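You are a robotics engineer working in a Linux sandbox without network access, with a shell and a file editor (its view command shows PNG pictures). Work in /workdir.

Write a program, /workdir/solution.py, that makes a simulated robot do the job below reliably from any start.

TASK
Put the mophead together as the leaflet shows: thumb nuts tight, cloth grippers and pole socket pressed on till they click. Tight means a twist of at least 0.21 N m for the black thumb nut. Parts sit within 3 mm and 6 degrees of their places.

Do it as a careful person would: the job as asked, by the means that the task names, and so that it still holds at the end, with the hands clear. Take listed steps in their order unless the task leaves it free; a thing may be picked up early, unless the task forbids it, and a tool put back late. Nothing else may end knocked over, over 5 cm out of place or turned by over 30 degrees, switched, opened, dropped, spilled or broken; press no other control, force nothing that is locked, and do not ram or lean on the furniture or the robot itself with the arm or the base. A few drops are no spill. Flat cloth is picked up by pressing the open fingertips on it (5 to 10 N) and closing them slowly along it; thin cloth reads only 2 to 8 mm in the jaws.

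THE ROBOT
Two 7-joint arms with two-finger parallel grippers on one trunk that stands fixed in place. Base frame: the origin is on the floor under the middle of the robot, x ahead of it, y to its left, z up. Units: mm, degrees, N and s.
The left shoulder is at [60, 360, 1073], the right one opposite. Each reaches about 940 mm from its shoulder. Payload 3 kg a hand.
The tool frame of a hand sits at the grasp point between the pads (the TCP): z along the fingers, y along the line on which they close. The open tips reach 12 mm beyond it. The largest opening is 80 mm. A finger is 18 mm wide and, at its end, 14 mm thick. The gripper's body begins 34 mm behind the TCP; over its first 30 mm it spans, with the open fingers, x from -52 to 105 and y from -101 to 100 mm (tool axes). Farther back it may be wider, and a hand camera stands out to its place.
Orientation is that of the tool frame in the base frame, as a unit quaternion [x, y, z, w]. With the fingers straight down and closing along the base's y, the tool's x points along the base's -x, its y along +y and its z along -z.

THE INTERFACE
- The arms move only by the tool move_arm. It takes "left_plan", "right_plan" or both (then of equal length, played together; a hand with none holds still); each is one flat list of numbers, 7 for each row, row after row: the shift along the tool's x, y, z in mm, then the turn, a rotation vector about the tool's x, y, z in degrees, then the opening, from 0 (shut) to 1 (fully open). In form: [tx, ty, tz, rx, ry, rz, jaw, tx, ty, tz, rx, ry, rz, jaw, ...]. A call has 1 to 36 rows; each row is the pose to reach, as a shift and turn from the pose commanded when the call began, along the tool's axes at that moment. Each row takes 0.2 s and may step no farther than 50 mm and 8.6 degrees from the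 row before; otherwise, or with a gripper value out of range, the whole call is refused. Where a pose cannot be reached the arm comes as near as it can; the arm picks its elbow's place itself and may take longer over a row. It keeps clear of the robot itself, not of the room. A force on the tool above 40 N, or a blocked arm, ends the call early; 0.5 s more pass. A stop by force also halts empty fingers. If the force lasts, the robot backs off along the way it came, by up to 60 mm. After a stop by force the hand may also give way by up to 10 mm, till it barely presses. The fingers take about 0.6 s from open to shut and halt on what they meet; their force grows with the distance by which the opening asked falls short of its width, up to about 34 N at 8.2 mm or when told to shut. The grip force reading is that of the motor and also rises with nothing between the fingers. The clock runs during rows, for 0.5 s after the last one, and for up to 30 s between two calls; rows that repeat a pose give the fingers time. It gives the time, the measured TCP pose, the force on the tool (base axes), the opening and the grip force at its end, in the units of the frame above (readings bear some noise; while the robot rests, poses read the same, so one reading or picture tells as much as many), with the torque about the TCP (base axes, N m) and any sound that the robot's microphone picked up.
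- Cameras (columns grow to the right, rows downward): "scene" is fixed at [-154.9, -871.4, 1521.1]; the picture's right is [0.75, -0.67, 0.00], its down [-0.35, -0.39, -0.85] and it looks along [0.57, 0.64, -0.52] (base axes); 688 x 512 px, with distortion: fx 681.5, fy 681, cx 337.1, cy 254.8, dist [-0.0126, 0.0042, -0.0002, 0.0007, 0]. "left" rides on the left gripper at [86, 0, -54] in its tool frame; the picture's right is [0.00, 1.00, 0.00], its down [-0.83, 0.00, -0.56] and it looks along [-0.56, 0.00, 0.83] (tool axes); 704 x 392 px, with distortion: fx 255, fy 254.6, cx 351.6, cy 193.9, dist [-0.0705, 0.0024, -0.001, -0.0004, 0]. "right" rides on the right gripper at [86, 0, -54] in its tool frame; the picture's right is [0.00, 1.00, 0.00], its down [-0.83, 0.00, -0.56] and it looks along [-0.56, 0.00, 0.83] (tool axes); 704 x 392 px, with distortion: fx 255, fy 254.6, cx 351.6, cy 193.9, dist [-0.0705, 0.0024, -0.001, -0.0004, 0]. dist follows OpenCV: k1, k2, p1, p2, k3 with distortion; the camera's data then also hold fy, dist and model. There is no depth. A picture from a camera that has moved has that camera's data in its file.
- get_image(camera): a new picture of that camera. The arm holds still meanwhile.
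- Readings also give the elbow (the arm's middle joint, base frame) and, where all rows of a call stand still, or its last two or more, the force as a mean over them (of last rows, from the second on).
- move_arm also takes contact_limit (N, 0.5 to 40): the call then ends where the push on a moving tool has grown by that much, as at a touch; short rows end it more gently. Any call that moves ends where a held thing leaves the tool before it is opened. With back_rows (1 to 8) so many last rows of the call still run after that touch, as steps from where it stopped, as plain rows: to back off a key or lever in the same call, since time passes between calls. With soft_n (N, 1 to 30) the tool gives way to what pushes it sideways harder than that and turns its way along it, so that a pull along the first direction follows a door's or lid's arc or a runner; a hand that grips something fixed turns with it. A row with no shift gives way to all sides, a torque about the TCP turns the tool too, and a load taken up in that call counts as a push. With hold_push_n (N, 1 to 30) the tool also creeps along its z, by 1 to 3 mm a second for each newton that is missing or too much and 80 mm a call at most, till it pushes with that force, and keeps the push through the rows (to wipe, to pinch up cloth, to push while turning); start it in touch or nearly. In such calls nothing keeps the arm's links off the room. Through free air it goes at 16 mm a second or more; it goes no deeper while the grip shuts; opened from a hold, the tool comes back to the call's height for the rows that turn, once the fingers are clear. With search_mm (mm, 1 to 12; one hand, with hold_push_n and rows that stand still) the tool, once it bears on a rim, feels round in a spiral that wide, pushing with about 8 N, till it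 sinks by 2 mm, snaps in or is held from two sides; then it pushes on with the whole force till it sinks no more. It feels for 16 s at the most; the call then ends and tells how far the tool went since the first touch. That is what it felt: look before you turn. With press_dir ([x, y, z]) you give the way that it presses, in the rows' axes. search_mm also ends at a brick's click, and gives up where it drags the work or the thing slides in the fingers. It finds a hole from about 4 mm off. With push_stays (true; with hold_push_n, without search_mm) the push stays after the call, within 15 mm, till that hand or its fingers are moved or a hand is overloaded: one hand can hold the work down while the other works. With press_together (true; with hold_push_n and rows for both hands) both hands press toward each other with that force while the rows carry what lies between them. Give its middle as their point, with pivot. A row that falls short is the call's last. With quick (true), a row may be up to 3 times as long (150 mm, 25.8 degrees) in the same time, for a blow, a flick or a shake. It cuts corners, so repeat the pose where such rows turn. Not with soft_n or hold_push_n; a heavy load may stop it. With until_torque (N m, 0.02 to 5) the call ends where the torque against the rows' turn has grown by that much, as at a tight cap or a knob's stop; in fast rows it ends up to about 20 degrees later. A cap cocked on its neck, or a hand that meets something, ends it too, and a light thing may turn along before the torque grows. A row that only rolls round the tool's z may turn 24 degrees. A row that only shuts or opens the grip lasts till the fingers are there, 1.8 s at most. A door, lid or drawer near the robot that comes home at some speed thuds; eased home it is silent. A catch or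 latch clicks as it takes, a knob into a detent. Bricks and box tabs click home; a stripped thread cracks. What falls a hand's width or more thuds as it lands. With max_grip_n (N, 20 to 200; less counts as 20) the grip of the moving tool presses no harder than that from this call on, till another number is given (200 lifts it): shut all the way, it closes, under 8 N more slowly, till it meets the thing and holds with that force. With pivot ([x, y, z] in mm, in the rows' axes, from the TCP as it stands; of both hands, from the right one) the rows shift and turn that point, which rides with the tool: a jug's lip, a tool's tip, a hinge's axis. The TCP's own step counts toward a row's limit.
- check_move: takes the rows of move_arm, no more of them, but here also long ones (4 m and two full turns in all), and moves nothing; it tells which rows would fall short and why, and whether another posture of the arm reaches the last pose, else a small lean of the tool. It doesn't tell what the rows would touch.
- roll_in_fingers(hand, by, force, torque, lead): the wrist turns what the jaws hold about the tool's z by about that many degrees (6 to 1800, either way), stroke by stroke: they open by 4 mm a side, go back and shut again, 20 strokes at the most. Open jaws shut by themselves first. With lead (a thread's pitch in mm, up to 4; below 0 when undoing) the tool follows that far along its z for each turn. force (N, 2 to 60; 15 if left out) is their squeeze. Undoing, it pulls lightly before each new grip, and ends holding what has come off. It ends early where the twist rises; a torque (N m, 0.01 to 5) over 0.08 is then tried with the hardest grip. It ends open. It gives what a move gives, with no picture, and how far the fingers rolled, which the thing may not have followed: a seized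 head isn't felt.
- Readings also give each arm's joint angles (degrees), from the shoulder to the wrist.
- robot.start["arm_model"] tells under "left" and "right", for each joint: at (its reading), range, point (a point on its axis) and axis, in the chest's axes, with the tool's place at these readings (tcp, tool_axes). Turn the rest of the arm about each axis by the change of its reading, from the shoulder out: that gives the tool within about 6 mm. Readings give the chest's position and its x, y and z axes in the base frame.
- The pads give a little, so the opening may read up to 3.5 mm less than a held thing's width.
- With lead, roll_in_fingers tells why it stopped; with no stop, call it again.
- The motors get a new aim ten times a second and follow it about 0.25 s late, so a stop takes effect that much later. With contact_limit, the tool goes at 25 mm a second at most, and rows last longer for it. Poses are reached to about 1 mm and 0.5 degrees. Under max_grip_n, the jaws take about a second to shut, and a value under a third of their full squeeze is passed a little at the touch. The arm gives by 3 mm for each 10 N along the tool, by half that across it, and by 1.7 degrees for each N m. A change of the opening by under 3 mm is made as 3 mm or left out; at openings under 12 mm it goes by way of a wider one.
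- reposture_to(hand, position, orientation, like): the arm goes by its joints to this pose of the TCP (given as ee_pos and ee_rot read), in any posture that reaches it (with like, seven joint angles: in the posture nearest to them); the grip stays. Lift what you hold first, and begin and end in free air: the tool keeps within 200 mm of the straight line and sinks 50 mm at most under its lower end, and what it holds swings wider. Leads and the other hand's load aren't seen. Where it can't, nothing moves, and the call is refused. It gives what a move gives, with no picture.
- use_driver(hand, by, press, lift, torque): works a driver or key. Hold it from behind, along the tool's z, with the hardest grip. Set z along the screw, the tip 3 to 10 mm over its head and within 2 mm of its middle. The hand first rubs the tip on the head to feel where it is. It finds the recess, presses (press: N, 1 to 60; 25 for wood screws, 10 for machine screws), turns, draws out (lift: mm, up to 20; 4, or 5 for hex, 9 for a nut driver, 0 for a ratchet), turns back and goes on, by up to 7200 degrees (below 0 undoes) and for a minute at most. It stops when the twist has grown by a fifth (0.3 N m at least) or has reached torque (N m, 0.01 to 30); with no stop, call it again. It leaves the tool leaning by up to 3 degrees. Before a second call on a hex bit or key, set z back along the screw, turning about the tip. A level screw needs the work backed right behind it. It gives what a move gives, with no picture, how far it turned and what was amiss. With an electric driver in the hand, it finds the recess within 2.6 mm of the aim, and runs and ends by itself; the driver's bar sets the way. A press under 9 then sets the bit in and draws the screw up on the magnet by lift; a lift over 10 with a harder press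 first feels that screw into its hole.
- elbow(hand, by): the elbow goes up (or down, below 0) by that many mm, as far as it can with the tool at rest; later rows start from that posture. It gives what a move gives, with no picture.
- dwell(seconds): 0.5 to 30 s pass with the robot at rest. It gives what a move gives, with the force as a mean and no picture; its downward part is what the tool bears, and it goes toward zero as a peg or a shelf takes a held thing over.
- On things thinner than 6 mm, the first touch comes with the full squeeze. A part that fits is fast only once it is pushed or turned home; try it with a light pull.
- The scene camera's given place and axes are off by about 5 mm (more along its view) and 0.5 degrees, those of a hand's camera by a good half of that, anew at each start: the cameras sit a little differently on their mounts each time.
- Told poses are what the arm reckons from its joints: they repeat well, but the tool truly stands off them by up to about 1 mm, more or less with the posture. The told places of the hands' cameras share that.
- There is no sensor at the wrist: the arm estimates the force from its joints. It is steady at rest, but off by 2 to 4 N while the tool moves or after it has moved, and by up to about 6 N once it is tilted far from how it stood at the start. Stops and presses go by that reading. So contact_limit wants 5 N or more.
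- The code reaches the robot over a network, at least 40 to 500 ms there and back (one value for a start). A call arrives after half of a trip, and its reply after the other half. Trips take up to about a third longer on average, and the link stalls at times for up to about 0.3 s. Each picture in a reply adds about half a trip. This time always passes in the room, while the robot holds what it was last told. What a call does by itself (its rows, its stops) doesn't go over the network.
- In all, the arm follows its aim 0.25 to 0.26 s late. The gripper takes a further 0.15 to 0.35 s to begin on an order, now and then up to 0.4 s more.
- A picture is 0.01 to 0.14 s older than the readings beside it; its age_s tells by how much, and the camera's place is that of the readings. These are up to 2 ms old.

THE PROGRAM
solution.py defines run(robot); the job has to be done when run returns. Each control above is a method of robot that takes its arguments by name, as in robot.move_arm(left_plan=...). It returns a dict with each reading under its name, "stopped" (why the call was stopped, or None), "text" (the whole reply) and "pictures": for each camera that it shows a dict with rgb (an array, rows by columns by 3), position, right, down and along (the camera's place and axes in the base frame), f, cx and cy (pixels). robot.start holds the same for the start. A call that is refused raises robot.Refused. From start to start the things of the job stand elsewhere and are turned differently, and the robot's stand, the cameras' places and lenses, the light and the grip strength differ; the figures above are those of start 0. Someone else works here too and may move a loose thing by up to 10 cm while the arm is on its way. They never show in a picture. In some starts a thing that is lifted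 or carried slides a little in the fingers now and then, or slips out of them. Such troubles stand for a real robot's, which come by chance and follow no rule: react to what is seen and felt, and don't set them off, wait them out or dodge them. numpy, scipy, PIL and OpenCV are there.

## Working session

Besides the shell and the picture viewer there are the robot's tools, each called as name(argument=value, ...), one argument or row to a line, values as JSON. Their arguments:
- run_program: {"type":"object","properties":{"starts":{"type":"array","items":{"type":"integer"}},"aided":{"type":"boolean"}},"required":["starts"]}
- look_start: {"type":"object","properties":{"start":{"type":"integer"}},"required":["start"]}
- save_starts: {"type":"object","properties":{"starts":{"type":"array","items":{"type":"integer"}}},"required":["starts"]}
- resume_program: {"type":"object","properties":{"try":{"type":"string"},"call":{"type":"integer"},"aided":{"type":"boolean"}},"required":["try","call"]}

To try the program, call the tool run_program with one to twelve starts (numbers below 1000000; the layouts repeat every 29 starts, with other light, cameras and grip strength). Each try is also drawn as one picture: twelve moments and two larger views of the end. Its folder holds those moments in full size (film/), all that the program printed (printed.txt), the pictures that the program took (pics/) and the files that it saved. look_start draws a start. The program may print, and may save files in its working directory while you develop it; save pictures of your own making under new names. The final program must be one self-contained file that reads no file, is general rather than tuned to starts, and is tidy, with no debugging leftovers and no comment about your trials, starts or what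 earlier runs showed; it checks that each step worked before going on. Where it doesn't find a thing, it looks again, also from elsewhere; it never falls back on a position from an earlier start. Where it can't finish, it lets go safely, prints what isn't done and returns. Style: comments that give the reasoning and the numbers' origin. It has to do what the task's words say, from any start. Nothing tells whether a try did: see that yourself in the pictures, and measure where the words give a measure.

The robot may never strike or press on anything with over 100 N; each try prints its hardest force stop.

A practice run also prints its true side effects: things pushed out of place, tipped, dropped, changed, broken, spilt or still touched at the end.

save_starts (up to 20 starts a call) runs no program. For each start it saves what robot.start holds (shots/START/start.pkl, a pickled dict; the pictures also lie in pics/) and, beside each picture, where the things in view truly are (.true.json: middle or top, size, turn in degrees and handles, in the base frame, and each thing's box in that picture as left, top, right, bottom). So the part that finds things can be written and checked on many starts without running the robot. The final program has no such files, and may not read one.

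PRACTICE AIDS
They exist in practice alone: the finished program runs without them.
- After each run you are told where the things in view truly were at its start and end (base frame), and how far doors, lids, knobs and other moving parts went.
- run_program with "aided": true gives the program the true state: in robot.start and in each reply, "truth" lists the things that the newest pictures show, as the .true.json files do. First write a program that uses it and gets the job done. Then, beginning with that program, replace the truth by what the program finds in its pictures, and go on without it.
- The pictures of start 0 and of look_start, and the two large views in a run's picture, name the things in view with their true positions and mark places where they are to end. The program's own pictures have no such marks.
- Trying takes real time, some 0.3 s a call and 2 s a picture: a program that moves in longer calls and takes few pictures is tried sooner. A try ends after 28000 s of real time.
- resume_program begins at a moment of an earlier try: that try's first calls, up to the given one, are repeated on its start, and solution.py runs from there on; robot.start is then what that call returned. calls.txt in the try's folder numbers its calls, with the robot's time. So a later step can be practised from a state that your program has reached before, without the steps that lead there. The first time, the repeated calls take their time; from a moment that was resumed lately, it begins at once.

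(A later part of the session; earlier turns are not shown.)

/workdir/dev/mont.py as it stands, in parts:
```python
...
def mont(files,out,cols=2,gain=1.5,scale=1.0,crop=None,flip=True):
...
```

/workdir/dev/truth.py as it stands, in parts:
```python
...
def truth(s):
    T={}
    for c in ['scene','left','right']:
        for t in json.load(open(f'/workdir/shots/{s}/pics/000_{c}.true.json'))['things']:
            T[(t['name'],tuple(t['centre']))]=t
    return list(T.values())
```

```bash
cd /workdir && cat dev/t.py dev/data.py dev/lib0.py dev/t4.py; cat solution.py; ls runs
```

```text
import sys,glob,time
sys.path.insert(0,'/workdir/dev')
from data import *
for _f in sorted(glob.glob('/workdir/src/[a-e]_*.py')): exec(compile(open(_f).read(),_f,'exec'))
np.set_printoptions(precision=2,suppress=True,linewidth=200)
NAMES={'mop frame':'frame','swivel post':'post','keeper plate':'plate','yellow marker ring':'ring','pole socket':'socket','black thumb nut':'nut','cloth gripper':'cloth gripper'}
def true_thing(t):
    k=NAMES[t['name']];c=np.array(t['centre'],float);R=spin(UP*t['yaw'])
    if k=='frame': c[2]=740
    if k=='socket' and t['tilt']>45: R=R@spin([0,90,0])
    return Thing(k,pose(c,R))
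def cameras(s):
    d=pickle.load(open(f'/workdir/shots/{s%29}/start.pkl','rb'))
    return {h:Camera(d['pictures'][h],pose(d[h+'_ee_pos'],Rotation.from_quat(d[h+'_ee_rot']).as_matrix())) for h in HANDS}
def dataset(run,s):
    L=load(run);C=cameras(s);T={}
    for e in L:
        e['view']=View(picture(e['file']),C[e['hand']],e['width'])
        for t in e['truth']: T[(t['name'],tuple(t['centre']))]=t
    return L,C,[true_thing(t) for t in T.values() if t['name'] in NAMES],list(T.values())
def show(I):
    l,b=I[...,0],I[...,1]/5
    return np.clip(np.dstack([l+b,l,l-b])*170,0,255).astype(np.uint8)
def overlay(view,things,others=(),scale=3,crop=None,hand=False):
    im=show(view.image)
    im=cv2.resize(im,None,fx=scale,fy=scale,interpolation=cv2.INTER_CUBIC)
    P=[]
    for t in things:
        e=Edges(view,t,[o for o in [*things,*others] if o is not t])
        if not len(e.points): continue
        q,w=e.match(1.5);P.append(e.pixels)
        for p,ww in zip(e.pixels,w): cv2.circle(im,tuple(int(round(x)) for x in (p+.5)*scale-.5),1,(0,255,0) if ww>0 else (0,0,255),-1)
    if hand:
        eye=place(np.linalg.inv(view.tool),view.eye)
        for so in view.hand.solids:
            for p in view.project(place(view.tool,so.seen_edges(eye,1.)[0])): cv2.circle(im,tuple(int(round(x)) for x in (p+.5)*scale-.5),1,(255,0,255),-1)
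    if crop=='auto' and P:
        P=np.concatenate(P);c=((P.min(0)+P.max(0))/2).astype(int);h=60
        c=np.clip(c,h,view.size-h);crop=(c[0]-h,c[1]-h,c[0]+h,c[1]+h)
    if crop is not None and crop!='auto': im=im[crop[1]*scale:crop[3]*scale,crop[0]*scale:crop[2]*scale]
    return np.ascontiguousarray(im[::-1,::-1])
def sheet(ims,cols,out='/workdir/pics/a.png'):
    H=max(i.shape[0] for i in ims);W=max(i.shape[1] for i in ims)
    ims=[cv2.copyMakeBorder(i,0,H-i.shape[0],0,W-i.shape[1],0) for i in ims]
    while len(ims)%cols: ims.append(np.zeros_like(ims[0]))
    cv2.imwrite(out,np.vstack([np.hstack(ims[i:i+cols]) for i in range(0,len(ims),cols)]))
import pickle,glob,json,cv2,numpy as np
from scipy.spatial.transform import Rotation as Rot
def load(run):
    log=pickle.load(open(f'/workdir/runs/{run}/log.pkl','rb'))
    fs=[f for f in sorted(glob.glob(f'/workdir/runs/{run}/pics/*.png'),key=lambda f:int(f.split('/')[-1].split('_')[0])) if not f.split('/')[-1].startswith('000')]
    assert len(fs)==len(log),(len(fs),len(log))
    for e,f in zip(log,fs):
        e['file']=f
    return log
def picture(f):
    j=json.load(open(f[:-4]+'.json'))
    j['rgb']=cv2.imread(f)[...,::-1].copy()
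    return j
import numpy as np, cv2, pickle
from scipy.spatial.transform import Rotation as Rot
np.set_printoptions(precision=2,suppress=True,linewidth=200)
def down(yaw=0.0, pitch=0.0):
    R0=np.diag([-1.,1,-1])
    return Rot.from_euler('z',yaw,degrees=True).as_matrix()@Rot.from_euler('y',-pitch,degrees=True).as_matrix()@R0
STD=('time','left','right','chest')
class Bot:
    def __init__(s,robot):
        s.r=robot; s.last=robot.start; s.jaw={h:(1 if robot.start[h+'_grip_force']<8 and robot.start[h+'_width']>75 else 0) for h in('left','right')}
        s.cmd={h:s.pose(h) for h in('left','right')}
    def pose(s,h):
        return np.array(s.last[h+'_ee_pos'],float),Rot.from_quat(s.last[h+'_ee_rot']).as_matrix()
    def show(s,h,tag=''):
        r=s.last;p,R=s.pose(h);pc,Rc=s.cmd[h]
        ex=[l for l in r['text'].split('\n') if not l.startswith(STD)]
        print(tag,'t',r['time'],p,'err',p-pc,Rot.from_matrix(R@Rc.T).as_rotvec(degrees=True),'F',r[h+'_ft_force'],'M',r[h+'_moment'],'w',r[h+'_width'],r[h+'_grip_force'],ex)
    def go(s,h,p=None,R=None,jaw=None,step=45,astep=8,hold=0,tag='',**kw):
        p0,R0=s.cmd[h]
        p=p0 if p is None else np.array(p,float); R=R0 if R is None else R
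        if jaw is not None: s.jaw[h]=jaw
        d=R0.T@(p-p0); rv=Rot.from_matrix(R0.T@R).as_rotvec(degrees=True)
        n=int(max(1,np.ceil(np.linalg.norm(d)/step),np.ceil(np.linalg.norm(rv)/astep)))
        rows=[]
        for i in list(range(1,n+1))+[n]*hold: rows+=list(d*i/n)+list(rv*i/n)+[s.jaw[h]]
        s.last=s.r.move_arm(**{h+'_plan':[float(x) for x in rows]},**kw)
        s.cmd[h]=(p,R)
        s.show(h,tag)
        if s.last['stopped'] or 'hold_push_n' in kw or 'soft_n' in kw: s.cmd[h]=s.pose(h)
        return s.last
    def fine(s,h,p,R=None,n=2):
        R=s.cmd[h][1] if R is None else R
        for i in range(n):
            q,Q=s.pose(h)
            if np.linalg.norm(q-p)<.2: break
            s.go(h,s.cmd[h][0]+p-q,R@Q.T@s.cmd[h][1],hold=1,tag='  fine')
    def pic(s,cam):
        return s.r.get_image(camera=cam)
    def tr(s,cam,*names):
        for t in s.pic(cam)['truth']:
            if t['name'] in names: print('   ',t)
def get(b,h,name,near=None):
    T=[t for t in b.pic(h)['truth'] if t['name']==name]
    if near is not None: T.sort(key=lambda t:np.linalg.norm(np.array(t['centre'][:2])-near[:2]))
    t=T[0]; print('     ',name,t['centre'],t['yaw'],t['tilt'],t['foot_top_z'])
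    return np.array(t['centre'][:2]+[0.]),t['yaw']
def Z(z): return np.array([0,0,z*1.])
def frame(b,h):
    c,y=get(b,h,'mop frame');a=np.radians(-92.24);u=np.array([np.cos(a),np.sin(a),0]);v=np.array([-u[1],u[0],0])
    return c,u,v
def check(b,h,path):
    p0,R0=b.cmd[h];rows=[];pp,RR=p0,R0
    for p,R in path:
        rows+=list(R0.T@(np.array(p)-p0))+list(Rot.from_matrix(R0.T@R).as_rotvec(degrees=True))+[1]
    return b.r.check_move(**{h+'_plan':[float(x) for x in rows]})['text']
exec(open('/workdir/dev/t.py').read())
ims=[]
for s in map(int,sys.argv[1:]):
    L,C,TT,raw=dataset(f'016_start{s}',s)
    S=[e['view'] for e in L if e['tag']=='survey'];t0=time.time()
    fr=[x for v in S for x in find(v,'frame',[])];fr.sort(key=lambda x:-x[0]);F=fr[0][1]
    Ft=[t for t in TT if t.kind=='frame'][0]
    print(s,'frame',[(round(a,2),round(gap(t.middle,Ft.middle))) for a,t in fr],round(time.time()-t0,1))
    V=[]
    for h in HANDS:
        W=[e['view'] for e in L if e['tag']=='calib' and e['hand']==h];V+=W
        fit(W,F,[],[10,10,0,0,0,5],search=20,calibrate=True)
    t0=time.time();leaf,a=find_leaflet(S+V,F,[F])
    lt=[t for t in raw if 'mophead' in t['name']][0]
    print('  leaflet',round(a,2),place(np.linalg.inv(leaf.at),lt['centre']),leaf.yaw,lt['yaw']+90,round(time.time()-t0,1))
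    t0=time.time();M=[hidden(v,[F,leaf]) for v in S]
    for k in RESTS:
        if k=='frame': continue
        R=[x for v,m in zip(S,M) for x in find(v,k,[F,leaf],mask=m)]
        tr=[t for t in TT if t.kind==k]
        print('  ',k,[[round(a,2) for a,x in R if gap(x.middle,t.middle)<4 and (k not in('post','plate') or abs(wrap(x.yaw-t.yaw,180))<6)] for t in tr],'false',[(round(a,2),x.middle[:2].round().tolist()) for a,x in R if a>.35 and min(gap(x.middle,t.middle) for t in tr)>=4])
    t1=time.time();P,bench=find_clutter(S+V,TT,leaf);print('  ',round(t1-t0,1),round(time.time()-t1,1),len(P))
    im=np.full((340,510,3),255,np.uint8)
    def px(p): return (int((560-p[1])/2),int((880-p[0])/2))
    cv2.polylines(im,[np.array([px(p) for p in bench[:,0]])],True,(0,160,0))
    for p in P: cv2.circle(im,px(p),1,cv2.applyColorMap(np.uint8([[(p[2]-740)*1.8]]),cv2.COLORMAP_JET)[0,0].tolist(),-1)
    for t in raw:
        cv2.circle(im,px(t['centre']),7,(0,0,0) if t['name'] in NAMES else (255,0,255))
    ims.append(im)
sheet(ims,3,f'/workdir/pics/c{sys.argv[1]}.png')
import numpy as np, cv2, pickle
from scipy.spatial.transform import Rotation as Rot
np.set_printoptions(precision=2,suppress=True,linewidth=200)
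def down(yaw=0.0, pitch=0.0):
    R0=np.diag([-1.,1,-1])
    return Rot.from_euler('z',yaw,degrees=True).as_matrix()@Rot.from_euler('y',-pitch,degrees=True).as_matrix()@R0
STD=('time','left','right','chest')
class Bot:
    def __init__(s,robot):
        s.r=robot; s.last=robot.start; s.jaw={h:(1 if robot.start[h+'_grip_force']<8 and robot.start[h+'_width']>75 else 0) for h in('left','right')}
        s.cmd={h:s.pose(h) for h in('left','right')}
    def pose(s,h):
        return np.array(s.last[h+'_ee_pos'],float),Rot.from_quat(s.last[h+'_ee_rot']).as_matrix()
    def show(s,h,tag=''):
        r=s.last;p,R=s.pose(h);pc,Rc=s.cmd[h]
        ex=[l for l in r['text'].split('\n') if not l.startswith(STD)]
        print(tag,'t',r['time'],p,'err',p-pc,Rot.from_matrix(R@Rc.T).as_rotvec(degrees=True),'F',r[h+'_ft_force'],'M',r[h+'_moment'],'w',r[h+'_width'],r[h+'_grip_force'],ex)
    def go(s,h,p=None,R=None,jaw=None,step=45,astep=8,hold=0,tag='',**kw):
        p0,R0=s.cmd[h]
        p=p0 if p is None else np.array(p,float); R=R0 if R is None else R
        if jaw is not None: s.jaw[h]=jaw
        d=R0.T@(p-p0); rv=Rot.from_matrix(R0.T@R).as_rotvec(degrees=True)
        n=int(max(1,np.ceil(np.linalg.norm(d)/step),np.ceil(np.linalg.norm(rv)/astep)))
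        rows=[]
        for i in list(range(1,n+1))+[n]*hold: rows+=list(d*i/n)+list(rv*i/n)+[s.jaw[h]]
        s.last=s.r.move_arm(**{h+'_plan':[float(x) for x in rows]},**kw)
        s.cmd[h]=(p,R)
        s.show(h,tag)
        if s.last['stopped'] or 'hold_push_n' in kw or 'soft_n' in kw: s.cmd[h]=s.pose(h)
        return s.last
    def fine(s,h,p,R=None,n=2):
        R=s.cmd[h][1] if R is None else R
        for i in range(n):
            q,Q=s.pose(h)
            if np.linalg.norm(q-p)<.2: break
            s.go(h,s.cmd[h][0]+p-q,R@Q.T@s.cmd[h][1],hold=1,tag='  fine')
    def pic(s,cam):
        return s.r.get_image(camera=cam)
    def tr(s,cam,*names):
        for t in s.pic(cam)['truth']:
            if t['name'] in names: print('   ',t)
def get(b,h,name,near=None):
    T=[t for t in b.pic(h)['truth'] if t['name']==name]
    if near is not None: T.sort(key=lambda t:np.linalg.norm(np.array(t['centre'][:2])-near[:2]))
    t=T[0]; print('     ',name,t['centre'],t['yaw'],t['tilt'],t['foot_top_z'])
    return np.array(t['centre'][:2]+[0.]),t['yaw']
def Z(z): return np.array([0,0,z*1.])
def frame(b,h):
    c,y=get(b,h,'mop frame');a=np.radians(-92.24);u=np.array([np.cos(a),np.sin(a),0]);v=np.array([-u[1],u[0],0])
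    return c,u,v
def check(b,h,path):
    p0,R0=b.cmd[h];rows=[];pp,RR=p0,R0
    for p,R in path:
        rows+=list(R0.T@(np.array(p)-p0))+list(Rot.from_matrix(R0.T@R).as_rotvec(degrees=True))+[1]
    return b.r.check_move(**{h+'_plan':[float(x) for x in rows]})['text']
def run(robot):
    b=Bot(robot); b.show=lambda *a:None
    log=[];T={}
    def pic(h,tag):
        r=b.pic(h)
        log.append(dict(tag=tag,hand=h,pos=b.last[h+'_ee_pos'],rot=b.last[h+'_ee_rot'],width=b.last[h+'_width'],truth=r['truth']))
        for t in r['truth']: T[(t['name'],tuple(t['centre']))]=t
    def cam(h,c,yaw,pitch):
        R=down(yaw,pitch); b.go(h,np.array(c)-R@[86,0,-54],R,hold=1)
        e=np.linalg.norm(b.pose(h)[0]-b.cmd[h][0])
        if e>3: print('short',h,c,e)
    cam('left',[400,220,1060],0,-34);pic('left','survey')
    cam('right',[400,-180,1060],0,-34);pic('right','survey')
    cam('left',[590,220,1070],0,-18);pic('left','survey')
    cam('right',[590,-180,1070],0,-18);pic('right','survey')
    F=np.array([t for t in T.values() if t['name']=='mop frame'][0]['centre'][:2]+[0.])
    parts=[t for t in T.values() if t['name'] in('swivel post','keeper plate','yellow marker ring','pole socket','black thumb nut','cloth gripper')]
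    for h,o,s in (('left','right',1),('right','left',-1)):
        b.go(o,[400,-s*520,1040],down(),jaw=1)
        b.jaw[h]=1
        cam(h,F+[0,0,970],0,-30);pic(h,'calib')
        b.go(h,F+[10,0,860],down(45),hold=1);pic(h,'calib')
        b.go(h,F+[10,0,860],down(-45),hold=1);pic(h,'calib')
        b.go(h,F+[20,0,845],down(0),hold=1);pic(h,'calib')
        seen=set()
        for t in parts:
            c=np.array(t['centre'][:2]+[0.])
            if (c[1]-F[1])*s<=0 or t['name'] in seen: continue
            seen.add(t['name'])
            yaw=0;jaw=.55
            if t['name']=='keeper plate': yaw=(t['yaw']+90)%180-90; yaw=yaw if abs(yaw)>45 and yaw*s<0 else yaw-s*180; jaw=.75
            if t['name']=='pole socket': yaw=(t['yaw']+90)%180-90
            b.go(h,c+Z(855 if t['name']=='swivel post' else 830),down(yaw),jaw=jaw,hold=1);pic(h,t['name'])
            b.go(h,c+Z(860),down(0))
        b.go(h,[400,s*520,1040],down(),jaw=1)
    pickle.dump(log,open('log.pkl','wb'))
003_start0
004_start0
005_start0
006_start0
007_start0
008_start0
009_start0
010_start0
011_start0
012_start0
013_start0
014_start0
015_start0
016_start1
016_start10
016_start11
016_start12
016_start2
016_start3
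016_start4
016_start5
016_start6
016_start7
016_start8
016_start9
```

View /workdir/start0/pics/000_scene.png

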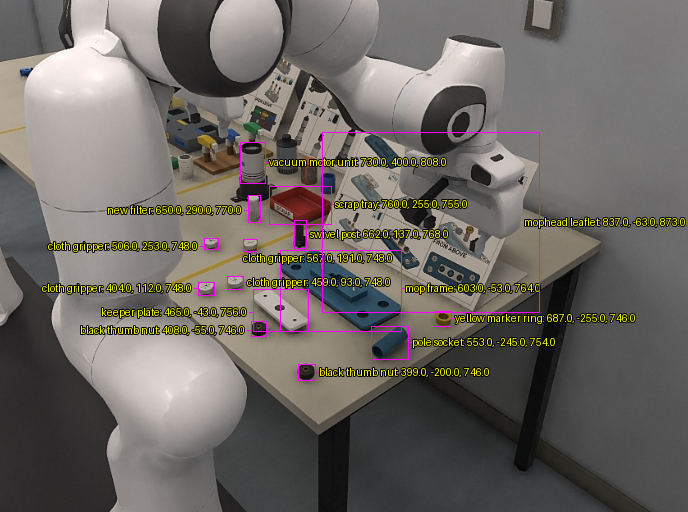

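```bash
cd /workdir && ls runs/016_start3 runs/016_start3/pics; ls shots/3 shots/3/pics; cat shots/3/pics/*scene.true.json | head -c 4000; cat dev/mont.py dev/truth.py
```

```text
runs/016_start3:
calls.txt
film
film.png
log.pkl
pics
printed.txt
solution.py

runs/016_start3/pics:
000_left.json
000_left.png
000_right.json
000_right.png
000_scene.json
000_scene.png
002_left.json
002_left.png
004_right.json
004_right.png
007_left.json
007_left.png
009_right.json
009_right.png
013_left.json
013_left.png
015_left.json
015_left.png
018_left.json
018_left.png
020_left.json
020_left.png
022_left.json
022_left.png
026_left.json
026_left.png
029_left.json
029_left.png
036_right.json
036_right.png
038_right.json
038_right.png
041_right.json
041_right.png
043_right.json
043_right.png
046_right.json
046_right.png
049_right.json
049_right.png
053_right.json
053_right.png
057_right.json
057_right.png
060_right.json
060_right.png
shots/3:
pics
start.pkl

shots/3/pics:
000_left.json
000_left.png
000_left.true.json
000_right.json
000_right.png
000_right.true.json
000_scene.json
000_scene.png
000_scene.true.json
{"time_s": 0.0, "things": [{"name": "mop frame", "centre": [590.0, 5.0, 764.0], "size": [270.0, 100.0, 48.0], "yaw": -90.0, "tilt": 0, "foot_top_z": [740.0, 788.0], "box": [294, 252, 459, 371]}, {"name": "swivel post", "centre": [683.0, 176.0, 768.0], "size": [49.0, 26.0, 56.0], "yaw": 98.0, "tilt": 0, "foot_top_z": [740.0, 796.0], "box": [343, 209, 367, 245]}, {"name": "keeper plate", "centre": [479.0, -18.0, 756.0], "size": [128.0, 42.0, 8.0], "yaw": -90.0, "tilt": 0, "foot_top_z": [752.0, 760.0], "box": [276, 306, 353, 370]}, {"name": "yellow marker ring", "centre": [497.0, -128.0, 746.0], "size": [30.0, 30.0, 12.0], "yaw": -80.0, "tilt": 0, "foot_top_z": [740.0, 752.0], "box":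 [362, 372, 387, 396]}, {"name": "pole socket", "centre": [695.0, -23.0, 754.0], "size": [28.0, 28.0, 70.0], "yaw": -38.0, "tilt": 90, "foot_top_z": [740.0, 768.0], "box": [416, 276, 466, 297]}, {"name": "black thumb nut", "centre": [609.0, 183.0, 746.0], "size": [28.0, 28.0, 12.0], "yaw": -99.0, "tilt": 0, "foot_top_z": [740.0, 752.0], "box": [306, 241, 324, 256]}, {"name": "black thumb nut", "centre": [446.0, -205.0, 746.0], "size": [28.0, 28.0, 12.0], "yaw": -21.0, "tilt": 0, "foot_top_z": [740.0, 752.0], "box": [367, 428, 393, 454]}, {"name": "cloth gripper", "centre": [391.0, 84.0, 748.0], "size": [30.0, 30.0, 16.0], "yaw": 97.0, "tilt": 0, "foot_top_z": [740.0, 756.0], "box": [207, 314, 230, 334]}, {"name": "cloth gripper", "centre": [520.0, 221.0, 748.0], "size": [30.0, 30.0, 16.0], "yaw": 171.0, "tilt": 0, "foot_top_z": [740.0, 756.0], "box": [245, 245, 264, 261]}, {"name": "cloth gripper", "centre": [384.0, -80.0, 748.0], "size": [30.0, 30.0, 16.0], "yaw": -149.0, "tilt": 0, "foot_top_z": [740.0, 756.0], "box": [262, 383, 287, 407]}, {"name": "cloth gripper", "centre": [518.0, -184.0, 748.0], "size": [30.0, 30.0, 16.0], "yaw": 35.0, "tilt": 0, "foot_top_z": [740.0, 756.0], "box": [404, 389, 431, 413]}, {"name": "new filter", "centre": [650.0, 340.0, 770.0], "size": [26.0, 26.0, 60.0], "yaw": -90.0, "tilt": 0, "foot_top_z": [740.0, 800.0], "box": [279, 175, 294, 210]}, {"name": "scrap tray", "centre": [760.0, 305.0, 755.0], "size": [120.0, 100.0, 30.0], "yaw": -90.0, "tilt": 0, "foot_top_z": [740.0, 770.0], "box": [310, 169, 384, 218]}, {"name": "mophead leaflet", "centre": [844.0, 11.0, 873.0], "size": [420.0, 193.0, 265.0], "yaw": -90.0, "tilt": 0, "foot_top_z": [740.0, 1005.0], "box": [370, 68, 647, 344]}, {"name": "crevice nozzle", "centre": [880.0, 270.0, 762.0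], "size": [32.0, 32.0, 45.0], "yaw": -90.0, "tilt": 0, "foot_top_z": [740.0, 785.0]}, {"name": "vacuum motor unit", "centre": [730.0, 450.0, 808.0], "size": [56.0, 56.0, 121.0], "yaw": -90.0, "tilt": 0, "foot_top_z": [748.0, 869.0], "box": [277, 110, 308, 161]}]}import cv2,glob,numpy as np,sys
def mont(files,out,cols=2,gain=1.5,scale=1.0,crop=None,flip=True):
    ims=[]
    for f in files:
        im=cv2.imread(f)
        if crop: im=im[crop[1]:crop[3],crop[0]:crop[2]]
        if flip and 'scene' not in f and 'film' not in f: im=im[::-1,::-1]
        im=cv2.convertScaleAbs(np.ascontiguousarray(im),alpha=gain)
        if scale!=1: im=cv2.resize(im,None,fx=scale,fy=scale,interpolation=cv2.INTER_CUBIC)
        cv2.putText(im,f.split('/')[-1][:-4],(4,14),0,.5,(0,255,255),1)
        ims.append(im)
    H=max(i.shape[0] for i in ims);W=max(i.shape[1] for i in ims)
    ims=[cv2.copyMakeBorder(i,0,H-i.shape[0],0,W-i.shape[1],0) for i in ims]
    while len(ims)%cols: ims.append(np.zeros_like(ims[0]))
    cv2.imwrite(out,np.vstack([np.hstack(ims[i:i+cols]) for i in range(0,len(ims),cols)]))
import json,pickle,numpy as np
def truth(s):
    T={}
    for c in ['scene','left','right']:
        for t in json.load(open(f'/workdir/shots/{s}/pics/000_{c}.true.json'))['things']:
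            T[(t['name'],tuple(t['centre']))]=t
    return list(T.values())
```

```bash
cd /workdir && python -c "
import sys;sys.path.insert(0,'dev')
from mont import *
d='runs/016_start3/pics/'
mont([d+x+'.png' for x in ['002_left','004_right','007_left','009_right']],'pics/a.png',cols=2,gain=1.2)
from truth import truth
import numpy as np
for s in range(29):
    T=truth(s)
    g=lambda n:[t for t in T if t['name']==n]
    F=g('mop frame')[0]
    print(s,F['centre'][:2],round(F['yaw']),[(t['name'][:8],t['centre'][:2],t['foot_top_z'][1]) for t in T if t['name'] in('new filter','scrap tray','vacuum motor unit','mophead leaflet')])
"; cat runs/016_start3/calls.txt | head -20
```

```text
0 [603.0, -53.0] -92 [('new filt', [650.0, 290.0], 800.0), ('vacuum m', [730.0, 400.0], 869.0), ('scrap tr', [760.0, 255.0], 770.0), ('mophead ', [837.0, -63.0], 1005.0)]
1 [483.0, 62.0] -91 [('new filt', [550.0, 390.0], 800.0), ('vacuum m', [630.0, 500.0], 869.0), ('scrap tr', [660.0, 355.0], 770.0), ('mophead ', [744.0, 65.0], 1005.0)]
2 [524.0, 119.0] -93 [('mophead ', [802.0, 82.0], 1005.0), ('new filt', [600.0, 440.0], 800.0), ('vacuum m', [680.0, 550.0], 869.0), ('scrap tr', [710.0, 405.0], 770.0)]
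3 [590.0, 5.0] -90 [('new filt', [650.0, 340.0], 800.0), ('scrap tr', [760.0, 305.0], 770.0), ('mophead ', [844.0, 11.0], 1005.0), ('vacuum m', [730.0, 450.0], 869.0)]
4 [558.0, 35.0] 97 [('new filt', [600.0, 390.0], 800.0), ('mophead ', [778.0, 30.0], 1005.0), ('scrap tr', [710.0, 355.0], 770.0), ('vacuum m', [680.0, 500.0], 869.0)]
5 [530.0, -65.0] -84 [('new filt', [600.0, 240.0], 800.0), ('scrap tr', [710.0, 205.0], 770.0), ('vacuum m', [680.0, 350.0], 869.0)]
6 [643.0, -85.0] 90 [('new filt', [650.0, 290.0], 800.0), ('mophead ', [837.0, -39.0], 1005.0), ('vacuum m', [730.0, 400.0], 869.0), ('scrap tr', [760.0, 255.0], 770.0)]
7 [630.0, -4.0] -88 [('new filt', [700.0, 340.0], 800.0), ('vacuum m', [780.0, 450.0], 869.0), ('scrap tr', [810.0, 305.0], 770.0), ('mophead ', [896.0, 3.0], 1005.0)]
8 [575.0, -51.0] 76 [('new filt', [600.0, 290.0], 800.0), ('scrap tr', [710.0, 255.0], 770.0), ('vacuum m', [680.0, 400.0], 869.0), ('mophead ', [793.0, -44.0], 1005.0)]
9 [458.0, -22.0] -90 [('new filt', [550.0, 290.0], 800.0), ('mophead ', [739.0, -44.0], 1005.0), ('scrap tr', [660.0, 255.0], 770.0), ('vacuum m', [630.0, 400.0], 869.0)]
10 [521.0, -60.0] 98 [('new filt', [600.0, 340.0], 800.0), ('scrap tr', [710.0, 305.0], 770.0), ('vacuum m', [680.0, 450.0], 869.0)]
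11 [514.0, -97.0] -98 [('mophead ', [794.0, -116.0], 1005.0), ('new filt', [600.0, 240.0], 800.0), ('scrap tr', [710.0, 205.0], 770.0)]
12 [625.0, 61.0] 89 [('new filt', [650.0, 340.0], 800.0), ('scrap tr', [760.0, 305.0], 770.0), ('vacuum m', [730.0, 450.0], 869.0), ('mophead ', [879.0, -9.0], 1005.0)]
13 [454.0, -113.0] -93 [('new filt', [550.0, 240.0], 800.0), ('scrap tr', [660.0, 205.0], 770.0), ('mophead ', [770.0, -120.0], 1005.0)]
14 [487.0, 25.0] -85 [('new filt', [550.0, 340.0], 800.0), ('scrap tr', [660.0, 305.0], 770.0), ('vacuum m', [630.0, 450.0], 869.0)]
15 [490.0, -45.0] -90 [('new filt', [550.0, 290.0], 800.0), ('vacuum m', [630.0, 400.0], 869.0), ('scrap tr', [660.0, 255.0], 770.0)]
16 [479.0, 62.0] -83 [('mophead ', [752.0, 34.0], 1005.0), ('new filt', [550.0, 390.0], 800.0), ('scrap tr', [660.0, 355.0], 770.0), ('vacuum m', [630.0, 500.0], 869.0)]
17 [625.0, 48.0] -100 [('new filt', [700.0, 340.0], 800.0), ('mophead ', [910.0, -12.0], 1005.0), ('vacuum m', [780.0, 450.0], 869.0), ('scrap tr', [810.0, 305.0], 770.0)]
18 [540.0, 5.0] -90 [('new filt', [600.0, 340.0], 800.0), ('vacuum m', [680.0, 450.0], 869.0), ('scrap tr', [710.0, 305.0], 770.0), ('mophead ', [793.0, 4.0], 1005.0)]
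19 [502.0, 66.0] -89 [('new filt', [600.0, 390.0], 800.0), ('scrap tr', [710.0, 355.0], 770.0), ('vacuum m', [680.0, 500.0], 869.0), ('mophead ', [767.0, 61.0], 1005.0)]
20 [664.0, 34.0] 81 [('new filt', [650.0, 340.0], 800.0), ('scrap tr', [760.0, 305.0], 770.0), ('vacuum m', [730.0, 450.0], 869.0), ('mophead ', [865.0, -13.0], 1005.0)]
21 [580.0, 19.0] 100 [('new filt', [650.0, 340.0], 800.0), ('scrap tr', [760.0, 305.0], 770.0), ('vacuum m', [730.0, 450.0], 869.0)]
22 [465.0, -41.0] -92 [('new filt', [550.0, 290.0], 800.0), ('scrap tr', [660.0, 255.0], 770.0), ('vacuum m', [630.0, 400.0], 869.0), ('mophead ', [761.0, -62.0], 1005.0)]
23 [495.0, 69.0] -92 [('new filt', [550.0, 390.0], 800.0), ('vacuum m', [630.0, 500.0], 869.0), ('scrap tr', [660.0, 355.0], 770.0), ('mophead ', [743.0, 52.0], 1005.0)]
24 [532.0, 143.0] -98 [('new filt', [600.0, 440.0], 800.0), ('vacuum m', [680.0, 550.0], 869.0), ('scrap tr', [710.0, 405.0], 770.0)]
25 [526.0, -77.0] -84 [('new filt', [600.0, 290.0], 800.0), ('scrap tr', [710.0, 255.0], 770.0), ('vacuum m', [680.0, 400.0], 869.0)]
26 [486.0, 61.0] -91 [('new filt', [550.0, 390.0], 800.0), ('vacuum m', [630.0, 500.0], 869.0), ('scrap tr', [660.0, 355.0], 770.0)]
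27 [586.0, -75.0] -87 [('new filt', [650.0, 290.0], 800.0), ('scrap tr', [760.0, 255.0], 770.0), ('mophead ', [844.0, -66.0], 1005.0), ('vacuum m', [730.0, 400.0], 869.0)]
28 [476.0, -37.0] -90 [('new filt', [550.0, 290.0], 800.0), ('mophead ', [763.0, -61.0], 1005.0)]
1 1.8 s move_arm
2 1.9 s get_image
3 3.8 s move_arm
4 3.9 s get_image
5 5.8 s move_arm
6 5.9 s get_image
7 7.7 s move_arm
8 7.8 s get_image
9 10.5 s move_arm
10 12.5 s move_arm
11 12.6 s get_image
12 14.9 s move_arm
13 15.0 s get_image
14 18.5 s move_arm
15 18.6 s get_image
16 20.6 s move_arm
17 20.8 s get_image
18 22.8 s move_arm
19 22.9 s get_image
20 23.8 s move_arm
```

View /workdir/pics/a.png

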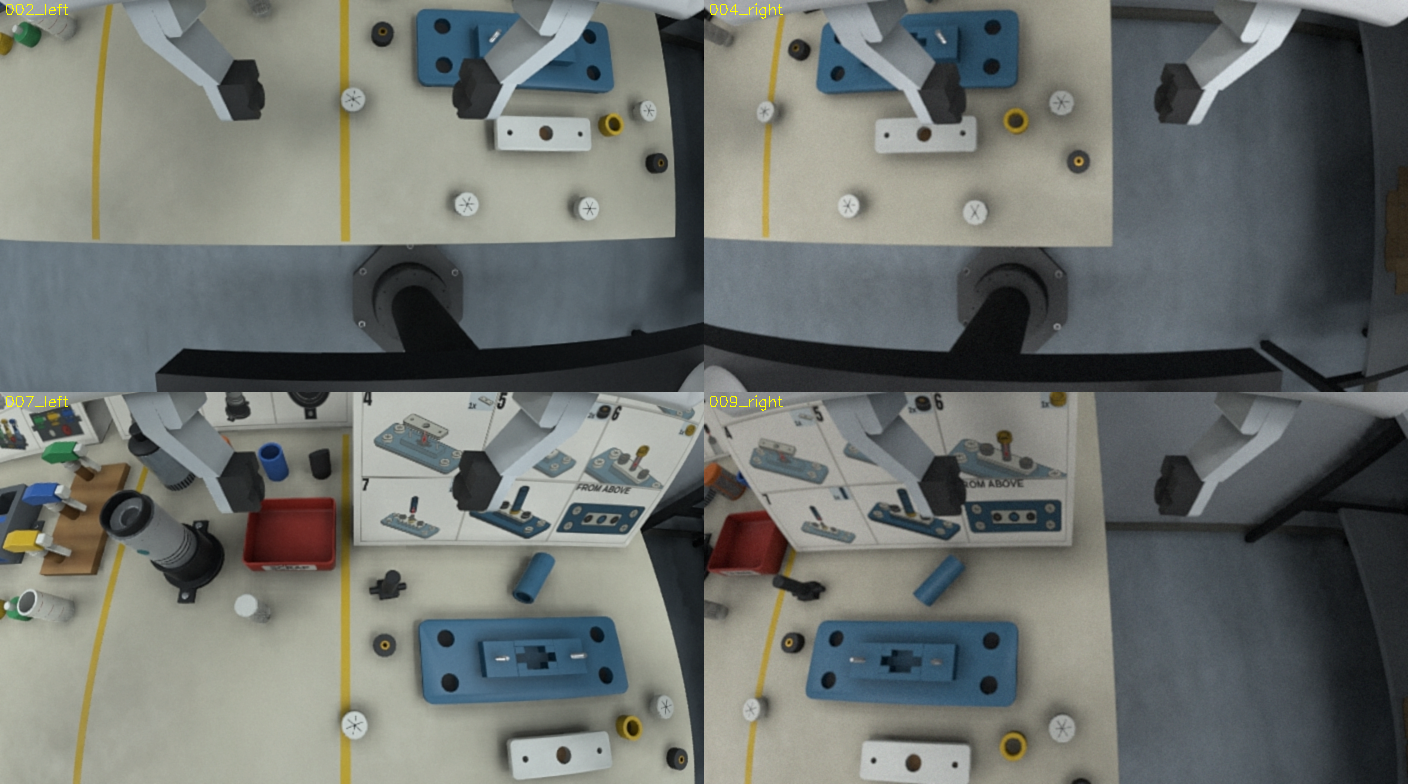

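```bash
cd /workdir && for r in 010 011; do echo "=== $r"; sed -n '/^def run/,$p' runs/${r}_start0/solution.py; cut -c1-260 runs/${r}_start0/printed.txt | sed 's/err \[[^]]*\] \[[^]]*\]//' | tail -42; done
```

```text
=== 010
def run(robot):
    b=Bot(robot)
    h='right'; b.jaw[h]=.5
    b.go(h,b.cmd[h][0]+Z(50),hold=2); b.cmd[h]=b.pose(h)
    S,_=get(b,h,'black thumb nut',np.array([600,-105]))
    b.go(h,S+Z(840),down(150),astep=8)
    b.go(h,S+Z(792),step=20,hold=1,jaw=.48)
    for i in range(5):
        b.go(h,jaw=0,tag='grip')
        for k in range(6):
            b.go(h,R=down(150-20*(k+1)),astep=5,hold=2,until_torque=.3,tag='turn')
            if b.last['stopped']: break
        get(b,h,'black thumb nut',S);get(b,h,'mop frame')
        b.go(h,jaw=.48,tag='open')
        b.go(h,S+Z(792),R=down(150),tag='back')
      mop frame [598.0, -62.0, 764.0] -90.0 0 [740.0, 788.0]
open t 328.3 [ 598.1 -110.   791.9]  F [0.0, 0.0, -1.0] M [-0.01, -0.01, 0.0] w 38.4 0.0 []
back t 332.1 [ 598.3 -109.5  792.4]  F [-0.9, 1.3, 0.1] M [-0.26, -0.07, -0.06] w 38.4 0.1 []
grip t 333.2 [ 598.2 -109.7  792.4]  F [-0.6, 0.7, 0.0] M [-0.25, -0.07, -0.06] w 26.5 33.9 []
turn t 335.2 [ 598.2 -109.8  792.3]  F [0.0, 1.6, -1.6] M [-0.27, 0.05, -0.08] w 26.5 34.2 []
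turn t 337.3 [ 598.2 -109.9  792.3]  F [0.4, 2.0, 0.9] M [-0.37, 0.04, -0.06] w 26.4 33.8 []
turn t 339.3 [ 598.1 -109.9  792.2]  F [-0.2, 2.0, 0.6] M [-0.31, 0.04, 0.03] w 26.4 33.7 []
turn t 341.2 [ 598.1 -109.9  792.2]  F [2.1, 0.8, 0.1] M [-0.2, 0.4, -0.02] w 26.4 33.6 []
turn t 343.1 [ 598.  -109.9  792.1]  F [0.0, 0.2, -0.2] M [-0.22, 0.02, 0.07] w 26.4 33.9 []
turn t 345.1 [ 598.  -109.8  792.1]  F [1.1, 0.6, -0.8] M [-0.3, 0.21, -0.07] w 26.4 34.2 []
      black thumb nut [598.0, -110.0, 783.0] 164.0 0 [777.0, 789.0]
      mop frame [598.0, -62.0, 764.0] -90.0 0 [740.0, 788.0]
open t 346.8 [ 598.  -109.8  792.1]  F [1.2, 0.7, -0.9] M [-0.3, 0.2, -0.09] w 38.4 0.2 []
back t 350.7 [ 598.2 -109.6  792. ]  F [2.0, -0.3, -0.8] M [-0.07, 0.23, -0.01] w 38.4 0.1 []
grip t 351.9 [ 598.3 -109.7  792.2]  F [1.9, -0.7, -0.6] M [-0.07, 0.22, 0.01] w 26.5 33.6 []
turn t 354.0 [ 598.3 -109.8  792.1]  F [2.4, -1.0, 0.3] M [-0.04, 0.22, -0.12] w 26.5 34.0 []
turn t 357.2 [ 598.2 -109.8  792. ]  F [1.8, 0.7, -1.1] M [-0.33, 0.15, 0.06] w 26.5 34.4 []
turn t 359.3 [ 598.2 -109.9  792. ]  F [1.5, -0.5, 0.5] M [-0.06, 0.08, -0.1] w 26.5 33.9 []
turn t 361.6 [ 598.1 -109.9  791.9]  F [1.7, 0.6, 2.1] M [-0.28, 0.1, -0.09] w 26.5 33.9 []
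turn t 364.2 [ 598.  -109.9  791.9]  F [0.5, 0.0, 0.3] M [-0.27, -0.01, 0.03] w 26.5 34.3 []
turn t 366.3 [ 598.  -110.   792.1]  F [0.3, -0.1, -0.4] M [-0.03, 0.02, -0.01] w 26.5 33.9 []
      black thumb nut [598.0, -110.0, 783.0] 44.0 0 [777.0, 789.0]
      mop frame [604.0, -62.0, 764.0] -97.0 0 [740.0, 788.0]
open t 368.0 [ 598.  -109.9  792. ]  F [0.9, 0.4, -0.3] M [-0.03, 0.05, -0.07] w 38.4 0.0 []
back t 371.9 [ 597.7 -109.6  792.5]  F [0.9, 0.8, 1.2] M [-0.18, 0.15, -0.06] w 38.4 0.0 []
grip t 373.1 [ 597.8 -109.7  792.6]  F [1.0, 0.7, 1.0] M [-0.23, 0.11, -0.14] w 26.4 34.4 []
turn t 374.8 [ 598.  -109.9  792.6]  F [-0.4, -1.4, 4.0] M [-0.27, 0.15, -0.11] w 26.4 34.1 ['stopped in row 3 (right hand): the torque grew by the amount asked; the commanded pose is now the measured one']
      black thumb nut [598.0, -110.0, 783.0] 34.0 0 [777.0, 789.0]
      mop frame [610.0, -63.0, 764.0] -104.0 0 [740.0, 788.0]
open t 376.5 [ 598.  -109.8  792.6]  F [0.6, -0.4, 1.7] M [-0.07, 0.07, 0.04] w 38.4 0.1 []
back t 377.6 [ 599.  -110.5  792.3]  F [3.4, -1.3, 2.0] M [-0.08, 0.22, -0.07] w 38.2 0.1 []
grip t 379.0 [ 597.9 -109.7  792.6]  F [1.8, -0.9, -0.2] M [0.01, 0.06, -0.05] w 27.0 33.6 []
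turn t 382.3 [ 597.7 -109.6  792.5]  F [0.2, 1.4, -0.3] M [0.06, -0.16, 0.13] w 26.9 34.1 []
turn t 385.1 [ 597.  -110.   792.5]  F [-1.6, -1.2, -0.8] M [0.19, -0.19, 0.22] w 26.5 33.9 []
turn t 387.6 [ 597.5 -109.9  792.4]  F [-2.7, -1.4, -0.3] M [-0.06, -0.01, 0.23] w 26.5 34.1 []
turn t 389.4 [ 598.  -110.2  792.3]  F [0.0, -0.7, 0.7] M [-0.07, 0.26, -0.04] w 26.5 34.0 []
turn t 391.3 [ 597.9 -110.1  792.2]  F [1.7, 0.3, 0.6] M [-0.06, 0.14, -0.06] w 26.5 33.7 []
turn t 393.3 [ 597.7 -109.5  792.2]  F [-0.6, 1.5, -1.0] M [-0.24, -0.07, -0.01] w 26.5 33.8 []
      black thumb nut [600.0, -108.0, 783.0] -71.0 0 [777.0, 789.0]
      mop frame [645.0, -124.0, 764.0] 161.0 0 [740.0, 788.0]
open t 395.1 [ 597.8 -109.5  792.3]  F [0.3, 0.7, -0.9] M [-0.18, 0.01, -0.04] w 38.4 0.1 []
back t 399.0 [ 597.9 -109.9  791.9]  F [0.5, 0.4, 1.9] M [-0.15, 0.02, 0.07] w 38.6 0.3 []
=== 011
def run(robot):
    b=Bot(robot)
    h='right'; b.jaw[h]=.48
    S=np.array([598,-110,0.])
    H=np.array([598,-62+124,0.])
    R=down(-90,25)
    b.go('left',H+[0,60,900],R,jaw=0)
    b.go('left',H+[0,5,785],R,step=20)
    b.go('left',H+[0,5,760],R,step=3,contact_limit=6,tag='touch')
    b.go('left',hold=6,hold_push_n=15,push_stays=True,press_dir=list(R.T@[0,0,-1.]),tag='hold')
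    b.pic('left');b.pic('scene')
    for i in range(3):
        b.go(h,jaw=0,tag='grip')
        for k in range(12 if i<2 else 6):
            b.go(h,R=down(150-10*(k+1)),astep=5,hold=2,tag='turn')
            if i>0 or k>7: get(b,h,'black thumb nut',S)
            if b.last['stopped']: break
        get(b,h,'mop frame')
        b.show('left')
        b.go(h,jaw=.48,tag='open')
        b.go(h,S+Z(792),R=down(150),tag='back')
    b.last=robot.roll_in_fingers(hand=h,by=60,lead=1,torque=0.35)
    b.show(h,'roll');get(b,h,'black thumb nut',S);get(b,h,'mop frame')
turn t 394.8 [ 597.  -110.4  792.6]  F [-0.4, -1.6, 2.0] M [-0.14, 0.46, 0.45] w 26.5 34.3 []
      black thumb nut [597.0, -110.0, 783.0] 38.0 0 [777.0, 789.0]
turn t 396.5 [ 596.9 -110.3  792.6]  F [-1.5, -1.3, 0.3] M [-0.09, 0.31, 0.38] w 27.0 33.8 []
      black thumb nut [597.0, -110.0, 783.0] 38.0 0 [777.0, 789.0]
turn t 398.4 [ 597.  -110.1  792.6]  F [-3.8, -1.8, 1.8] M [-0.11, 0.15, 0.16] w 26.7 34.2 []
      black thumb nut [597.0, -110.0, 783.0] 38.0 0 [777.0, 789.0]
turn t 400.1 [ 597.1 -110.   792.5]  F [-1.9, -0.2, 1.4] M [0.09, 0.21, 0.43] w 26.5 34.0 []
      black thumb nut [597.0, -110.0, 783.0] 38.0 0 [777.0, 789.0]
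turn t 401.8 [ 597.  -110.3  792.5]  F [-2.2, -0.4, 1.1] M [-0.07, 0.18, 0.33] w 27.0 34.3 []
      black thumb nut [597.0, -110.0, 783.0] 38.0 0 [777.0, 789.0]
turn t 403.7 [ 597.  -110.4  792.5]  F [-2.6, 1.1, 1.2] M [-0.15, 0.2, 0.18] w 26.7 33.6 []
      black thumb nut [597.0, -110.0, 783.0] 38.0 0 [777.0, 789.0]
turn t 405.4 [ 597.4 -110.1  792.6]  F [-0.7, 0.9, 0.2] M [-0.36, -0.08, 0.08] w 26.5 34.2 []
      black thumb nut [598.0, -110.0, 783.0] 38.0 0 [777.0, 789.0]
turn t 407.3 [ 597.3 -110.2  792.7]  F [-1.1, -1.0, 0.2] M [0.11, 0.27, 0.4] w 27.0 34.1 []
      black thumb nut [597.0, -110.0, 783.0] 38.0 0 [777.0, 789.0]
turn t 409.2 [ 597.3 -110.1  792.7]  F [1.8, -1.3, 0.0] M [-0.26, -0.13, 0.0] w 26.9 34.4 []
      black thumb nut [597.0, -110.0, 783.0] 38.0 0 [777.0, 789.0]
      mop frame [598.0, -62.0, 764.0] -91.0 0 [740.0, 788.0]
 t 409.2 [597.7  66.3 769.1]  F [-4.4, 1.1, 15.9] M [0.13, 0.19, 0.0] w 0.0 25.9 []
open t 410.9 [ 597.  -110.1  793.1]  F [0.6, -1.5, 0.1] M [-0.02, 0.01, 0.03] w 38.8 0.2 []
back t 414.8 [ 597.8 -109.7  792.5]  F [1.9, -0.3, 1.7] M [-0.11, 0.2, 0.01] w 38.8 0.1 []
grip t 416.0 [ 598.1 -110.6  793.1]  F [2.4, -1.0, 1.3] M [-0.4, 0.38, 0.01] w 26.9 33.6 []
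turn t 417.7 [ 597.6 -110.1  792.9]  F [2.8, 1.0, 3.7] M [-0.32, 0.44, 0.37] w 26.5 34.7 []
      black thumb nut [597.0, -110.0, 783.0] 37.0 0 [777.0, 789.0]
turn t 419.4 [ 597.4 -110.   792.8]  F [0.5, 2.3, 0.4] M [-0.33, 0.31, 0.38] w 27.0 33.9 []
      black thumb nut [597.0, -110.0, 783.0] 37.0 0 [777.0, 789.0]
turn t 421.3 [ 597.7 -110.8  792.8]  F [-1.4, -1.7, -0.1] M [-0.16, -0.05, 0.23] w 26.9 33.9 []
      black thumb nut [597.0, -110.0, 783.0] 37.0 0 [777.0, 789.0]
turn t 423.0 [ 597.5 -110.6  792.8]  F [-1.1, -1.9, -1.2] M [-0.19, -0.07, 0.27] w 26.5 34.0 []
      black thumb nut [597.0, -110.0, 783.0] 37.0 0 [777.0, 789.0]
turn t 424.7 [ 597.2 -109.7  792.7]  F [-1.7, 0.1, -0.1] M [-0.31, -0.04, 0.3] w 27.0 34.4 []
      black thumb nut [597.0, -110.0, 783.0] 37.0 0 [777.0, 789.0]
turn t 426.6 [ 597.4 -110.1  792.7]  F [1.2, -0.2, -0.8] M [-0.32, 0.47, 0.14] w 26.9 34.4 []
      black thumb nut [598.0, -110.0, 783.0] 37.0 0 [777.0, 789.0]
      mop frame [598.0, -62.0, 764.0] -91.0 0 [740.0, 788.0]
 t 426.6 [597.7  66.2 769.1]  F [-4.6, 1.5, 15.8] M [0.18, 0.21, -0.04] w 0.0 26.2 []
open t 428.3 [ 597.4 -110.   792.1]  F [2.2, 1.1, -1.0] M [-0.22, 0.25, -0.07] w 38.8 0.0 []
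back t 430.6 [ 598.  -110.1  792.8]  F [-1.4, -0.2, -1.3] M [-0.08, -0.19, 0.01] w 38.8 0.1 []
roll t 445.7 [ 596.6 -109.9  793.2]  F [0.8, -1.9, -0.1] M [0.14, 0.15, -0.03] w 42.7 0.1 ['fingers rolled: 47.0', 'strokes: 2', 'stopped: the twist at the wrist rose to the torque asked for']
      black thumb nut [597.0, -110.0, 783.0] 37.0 0 [777.0, 789.0]
      mop frame [598.0, -62.0, 764.0] -91.0 0 [740.0, 788.0]
```

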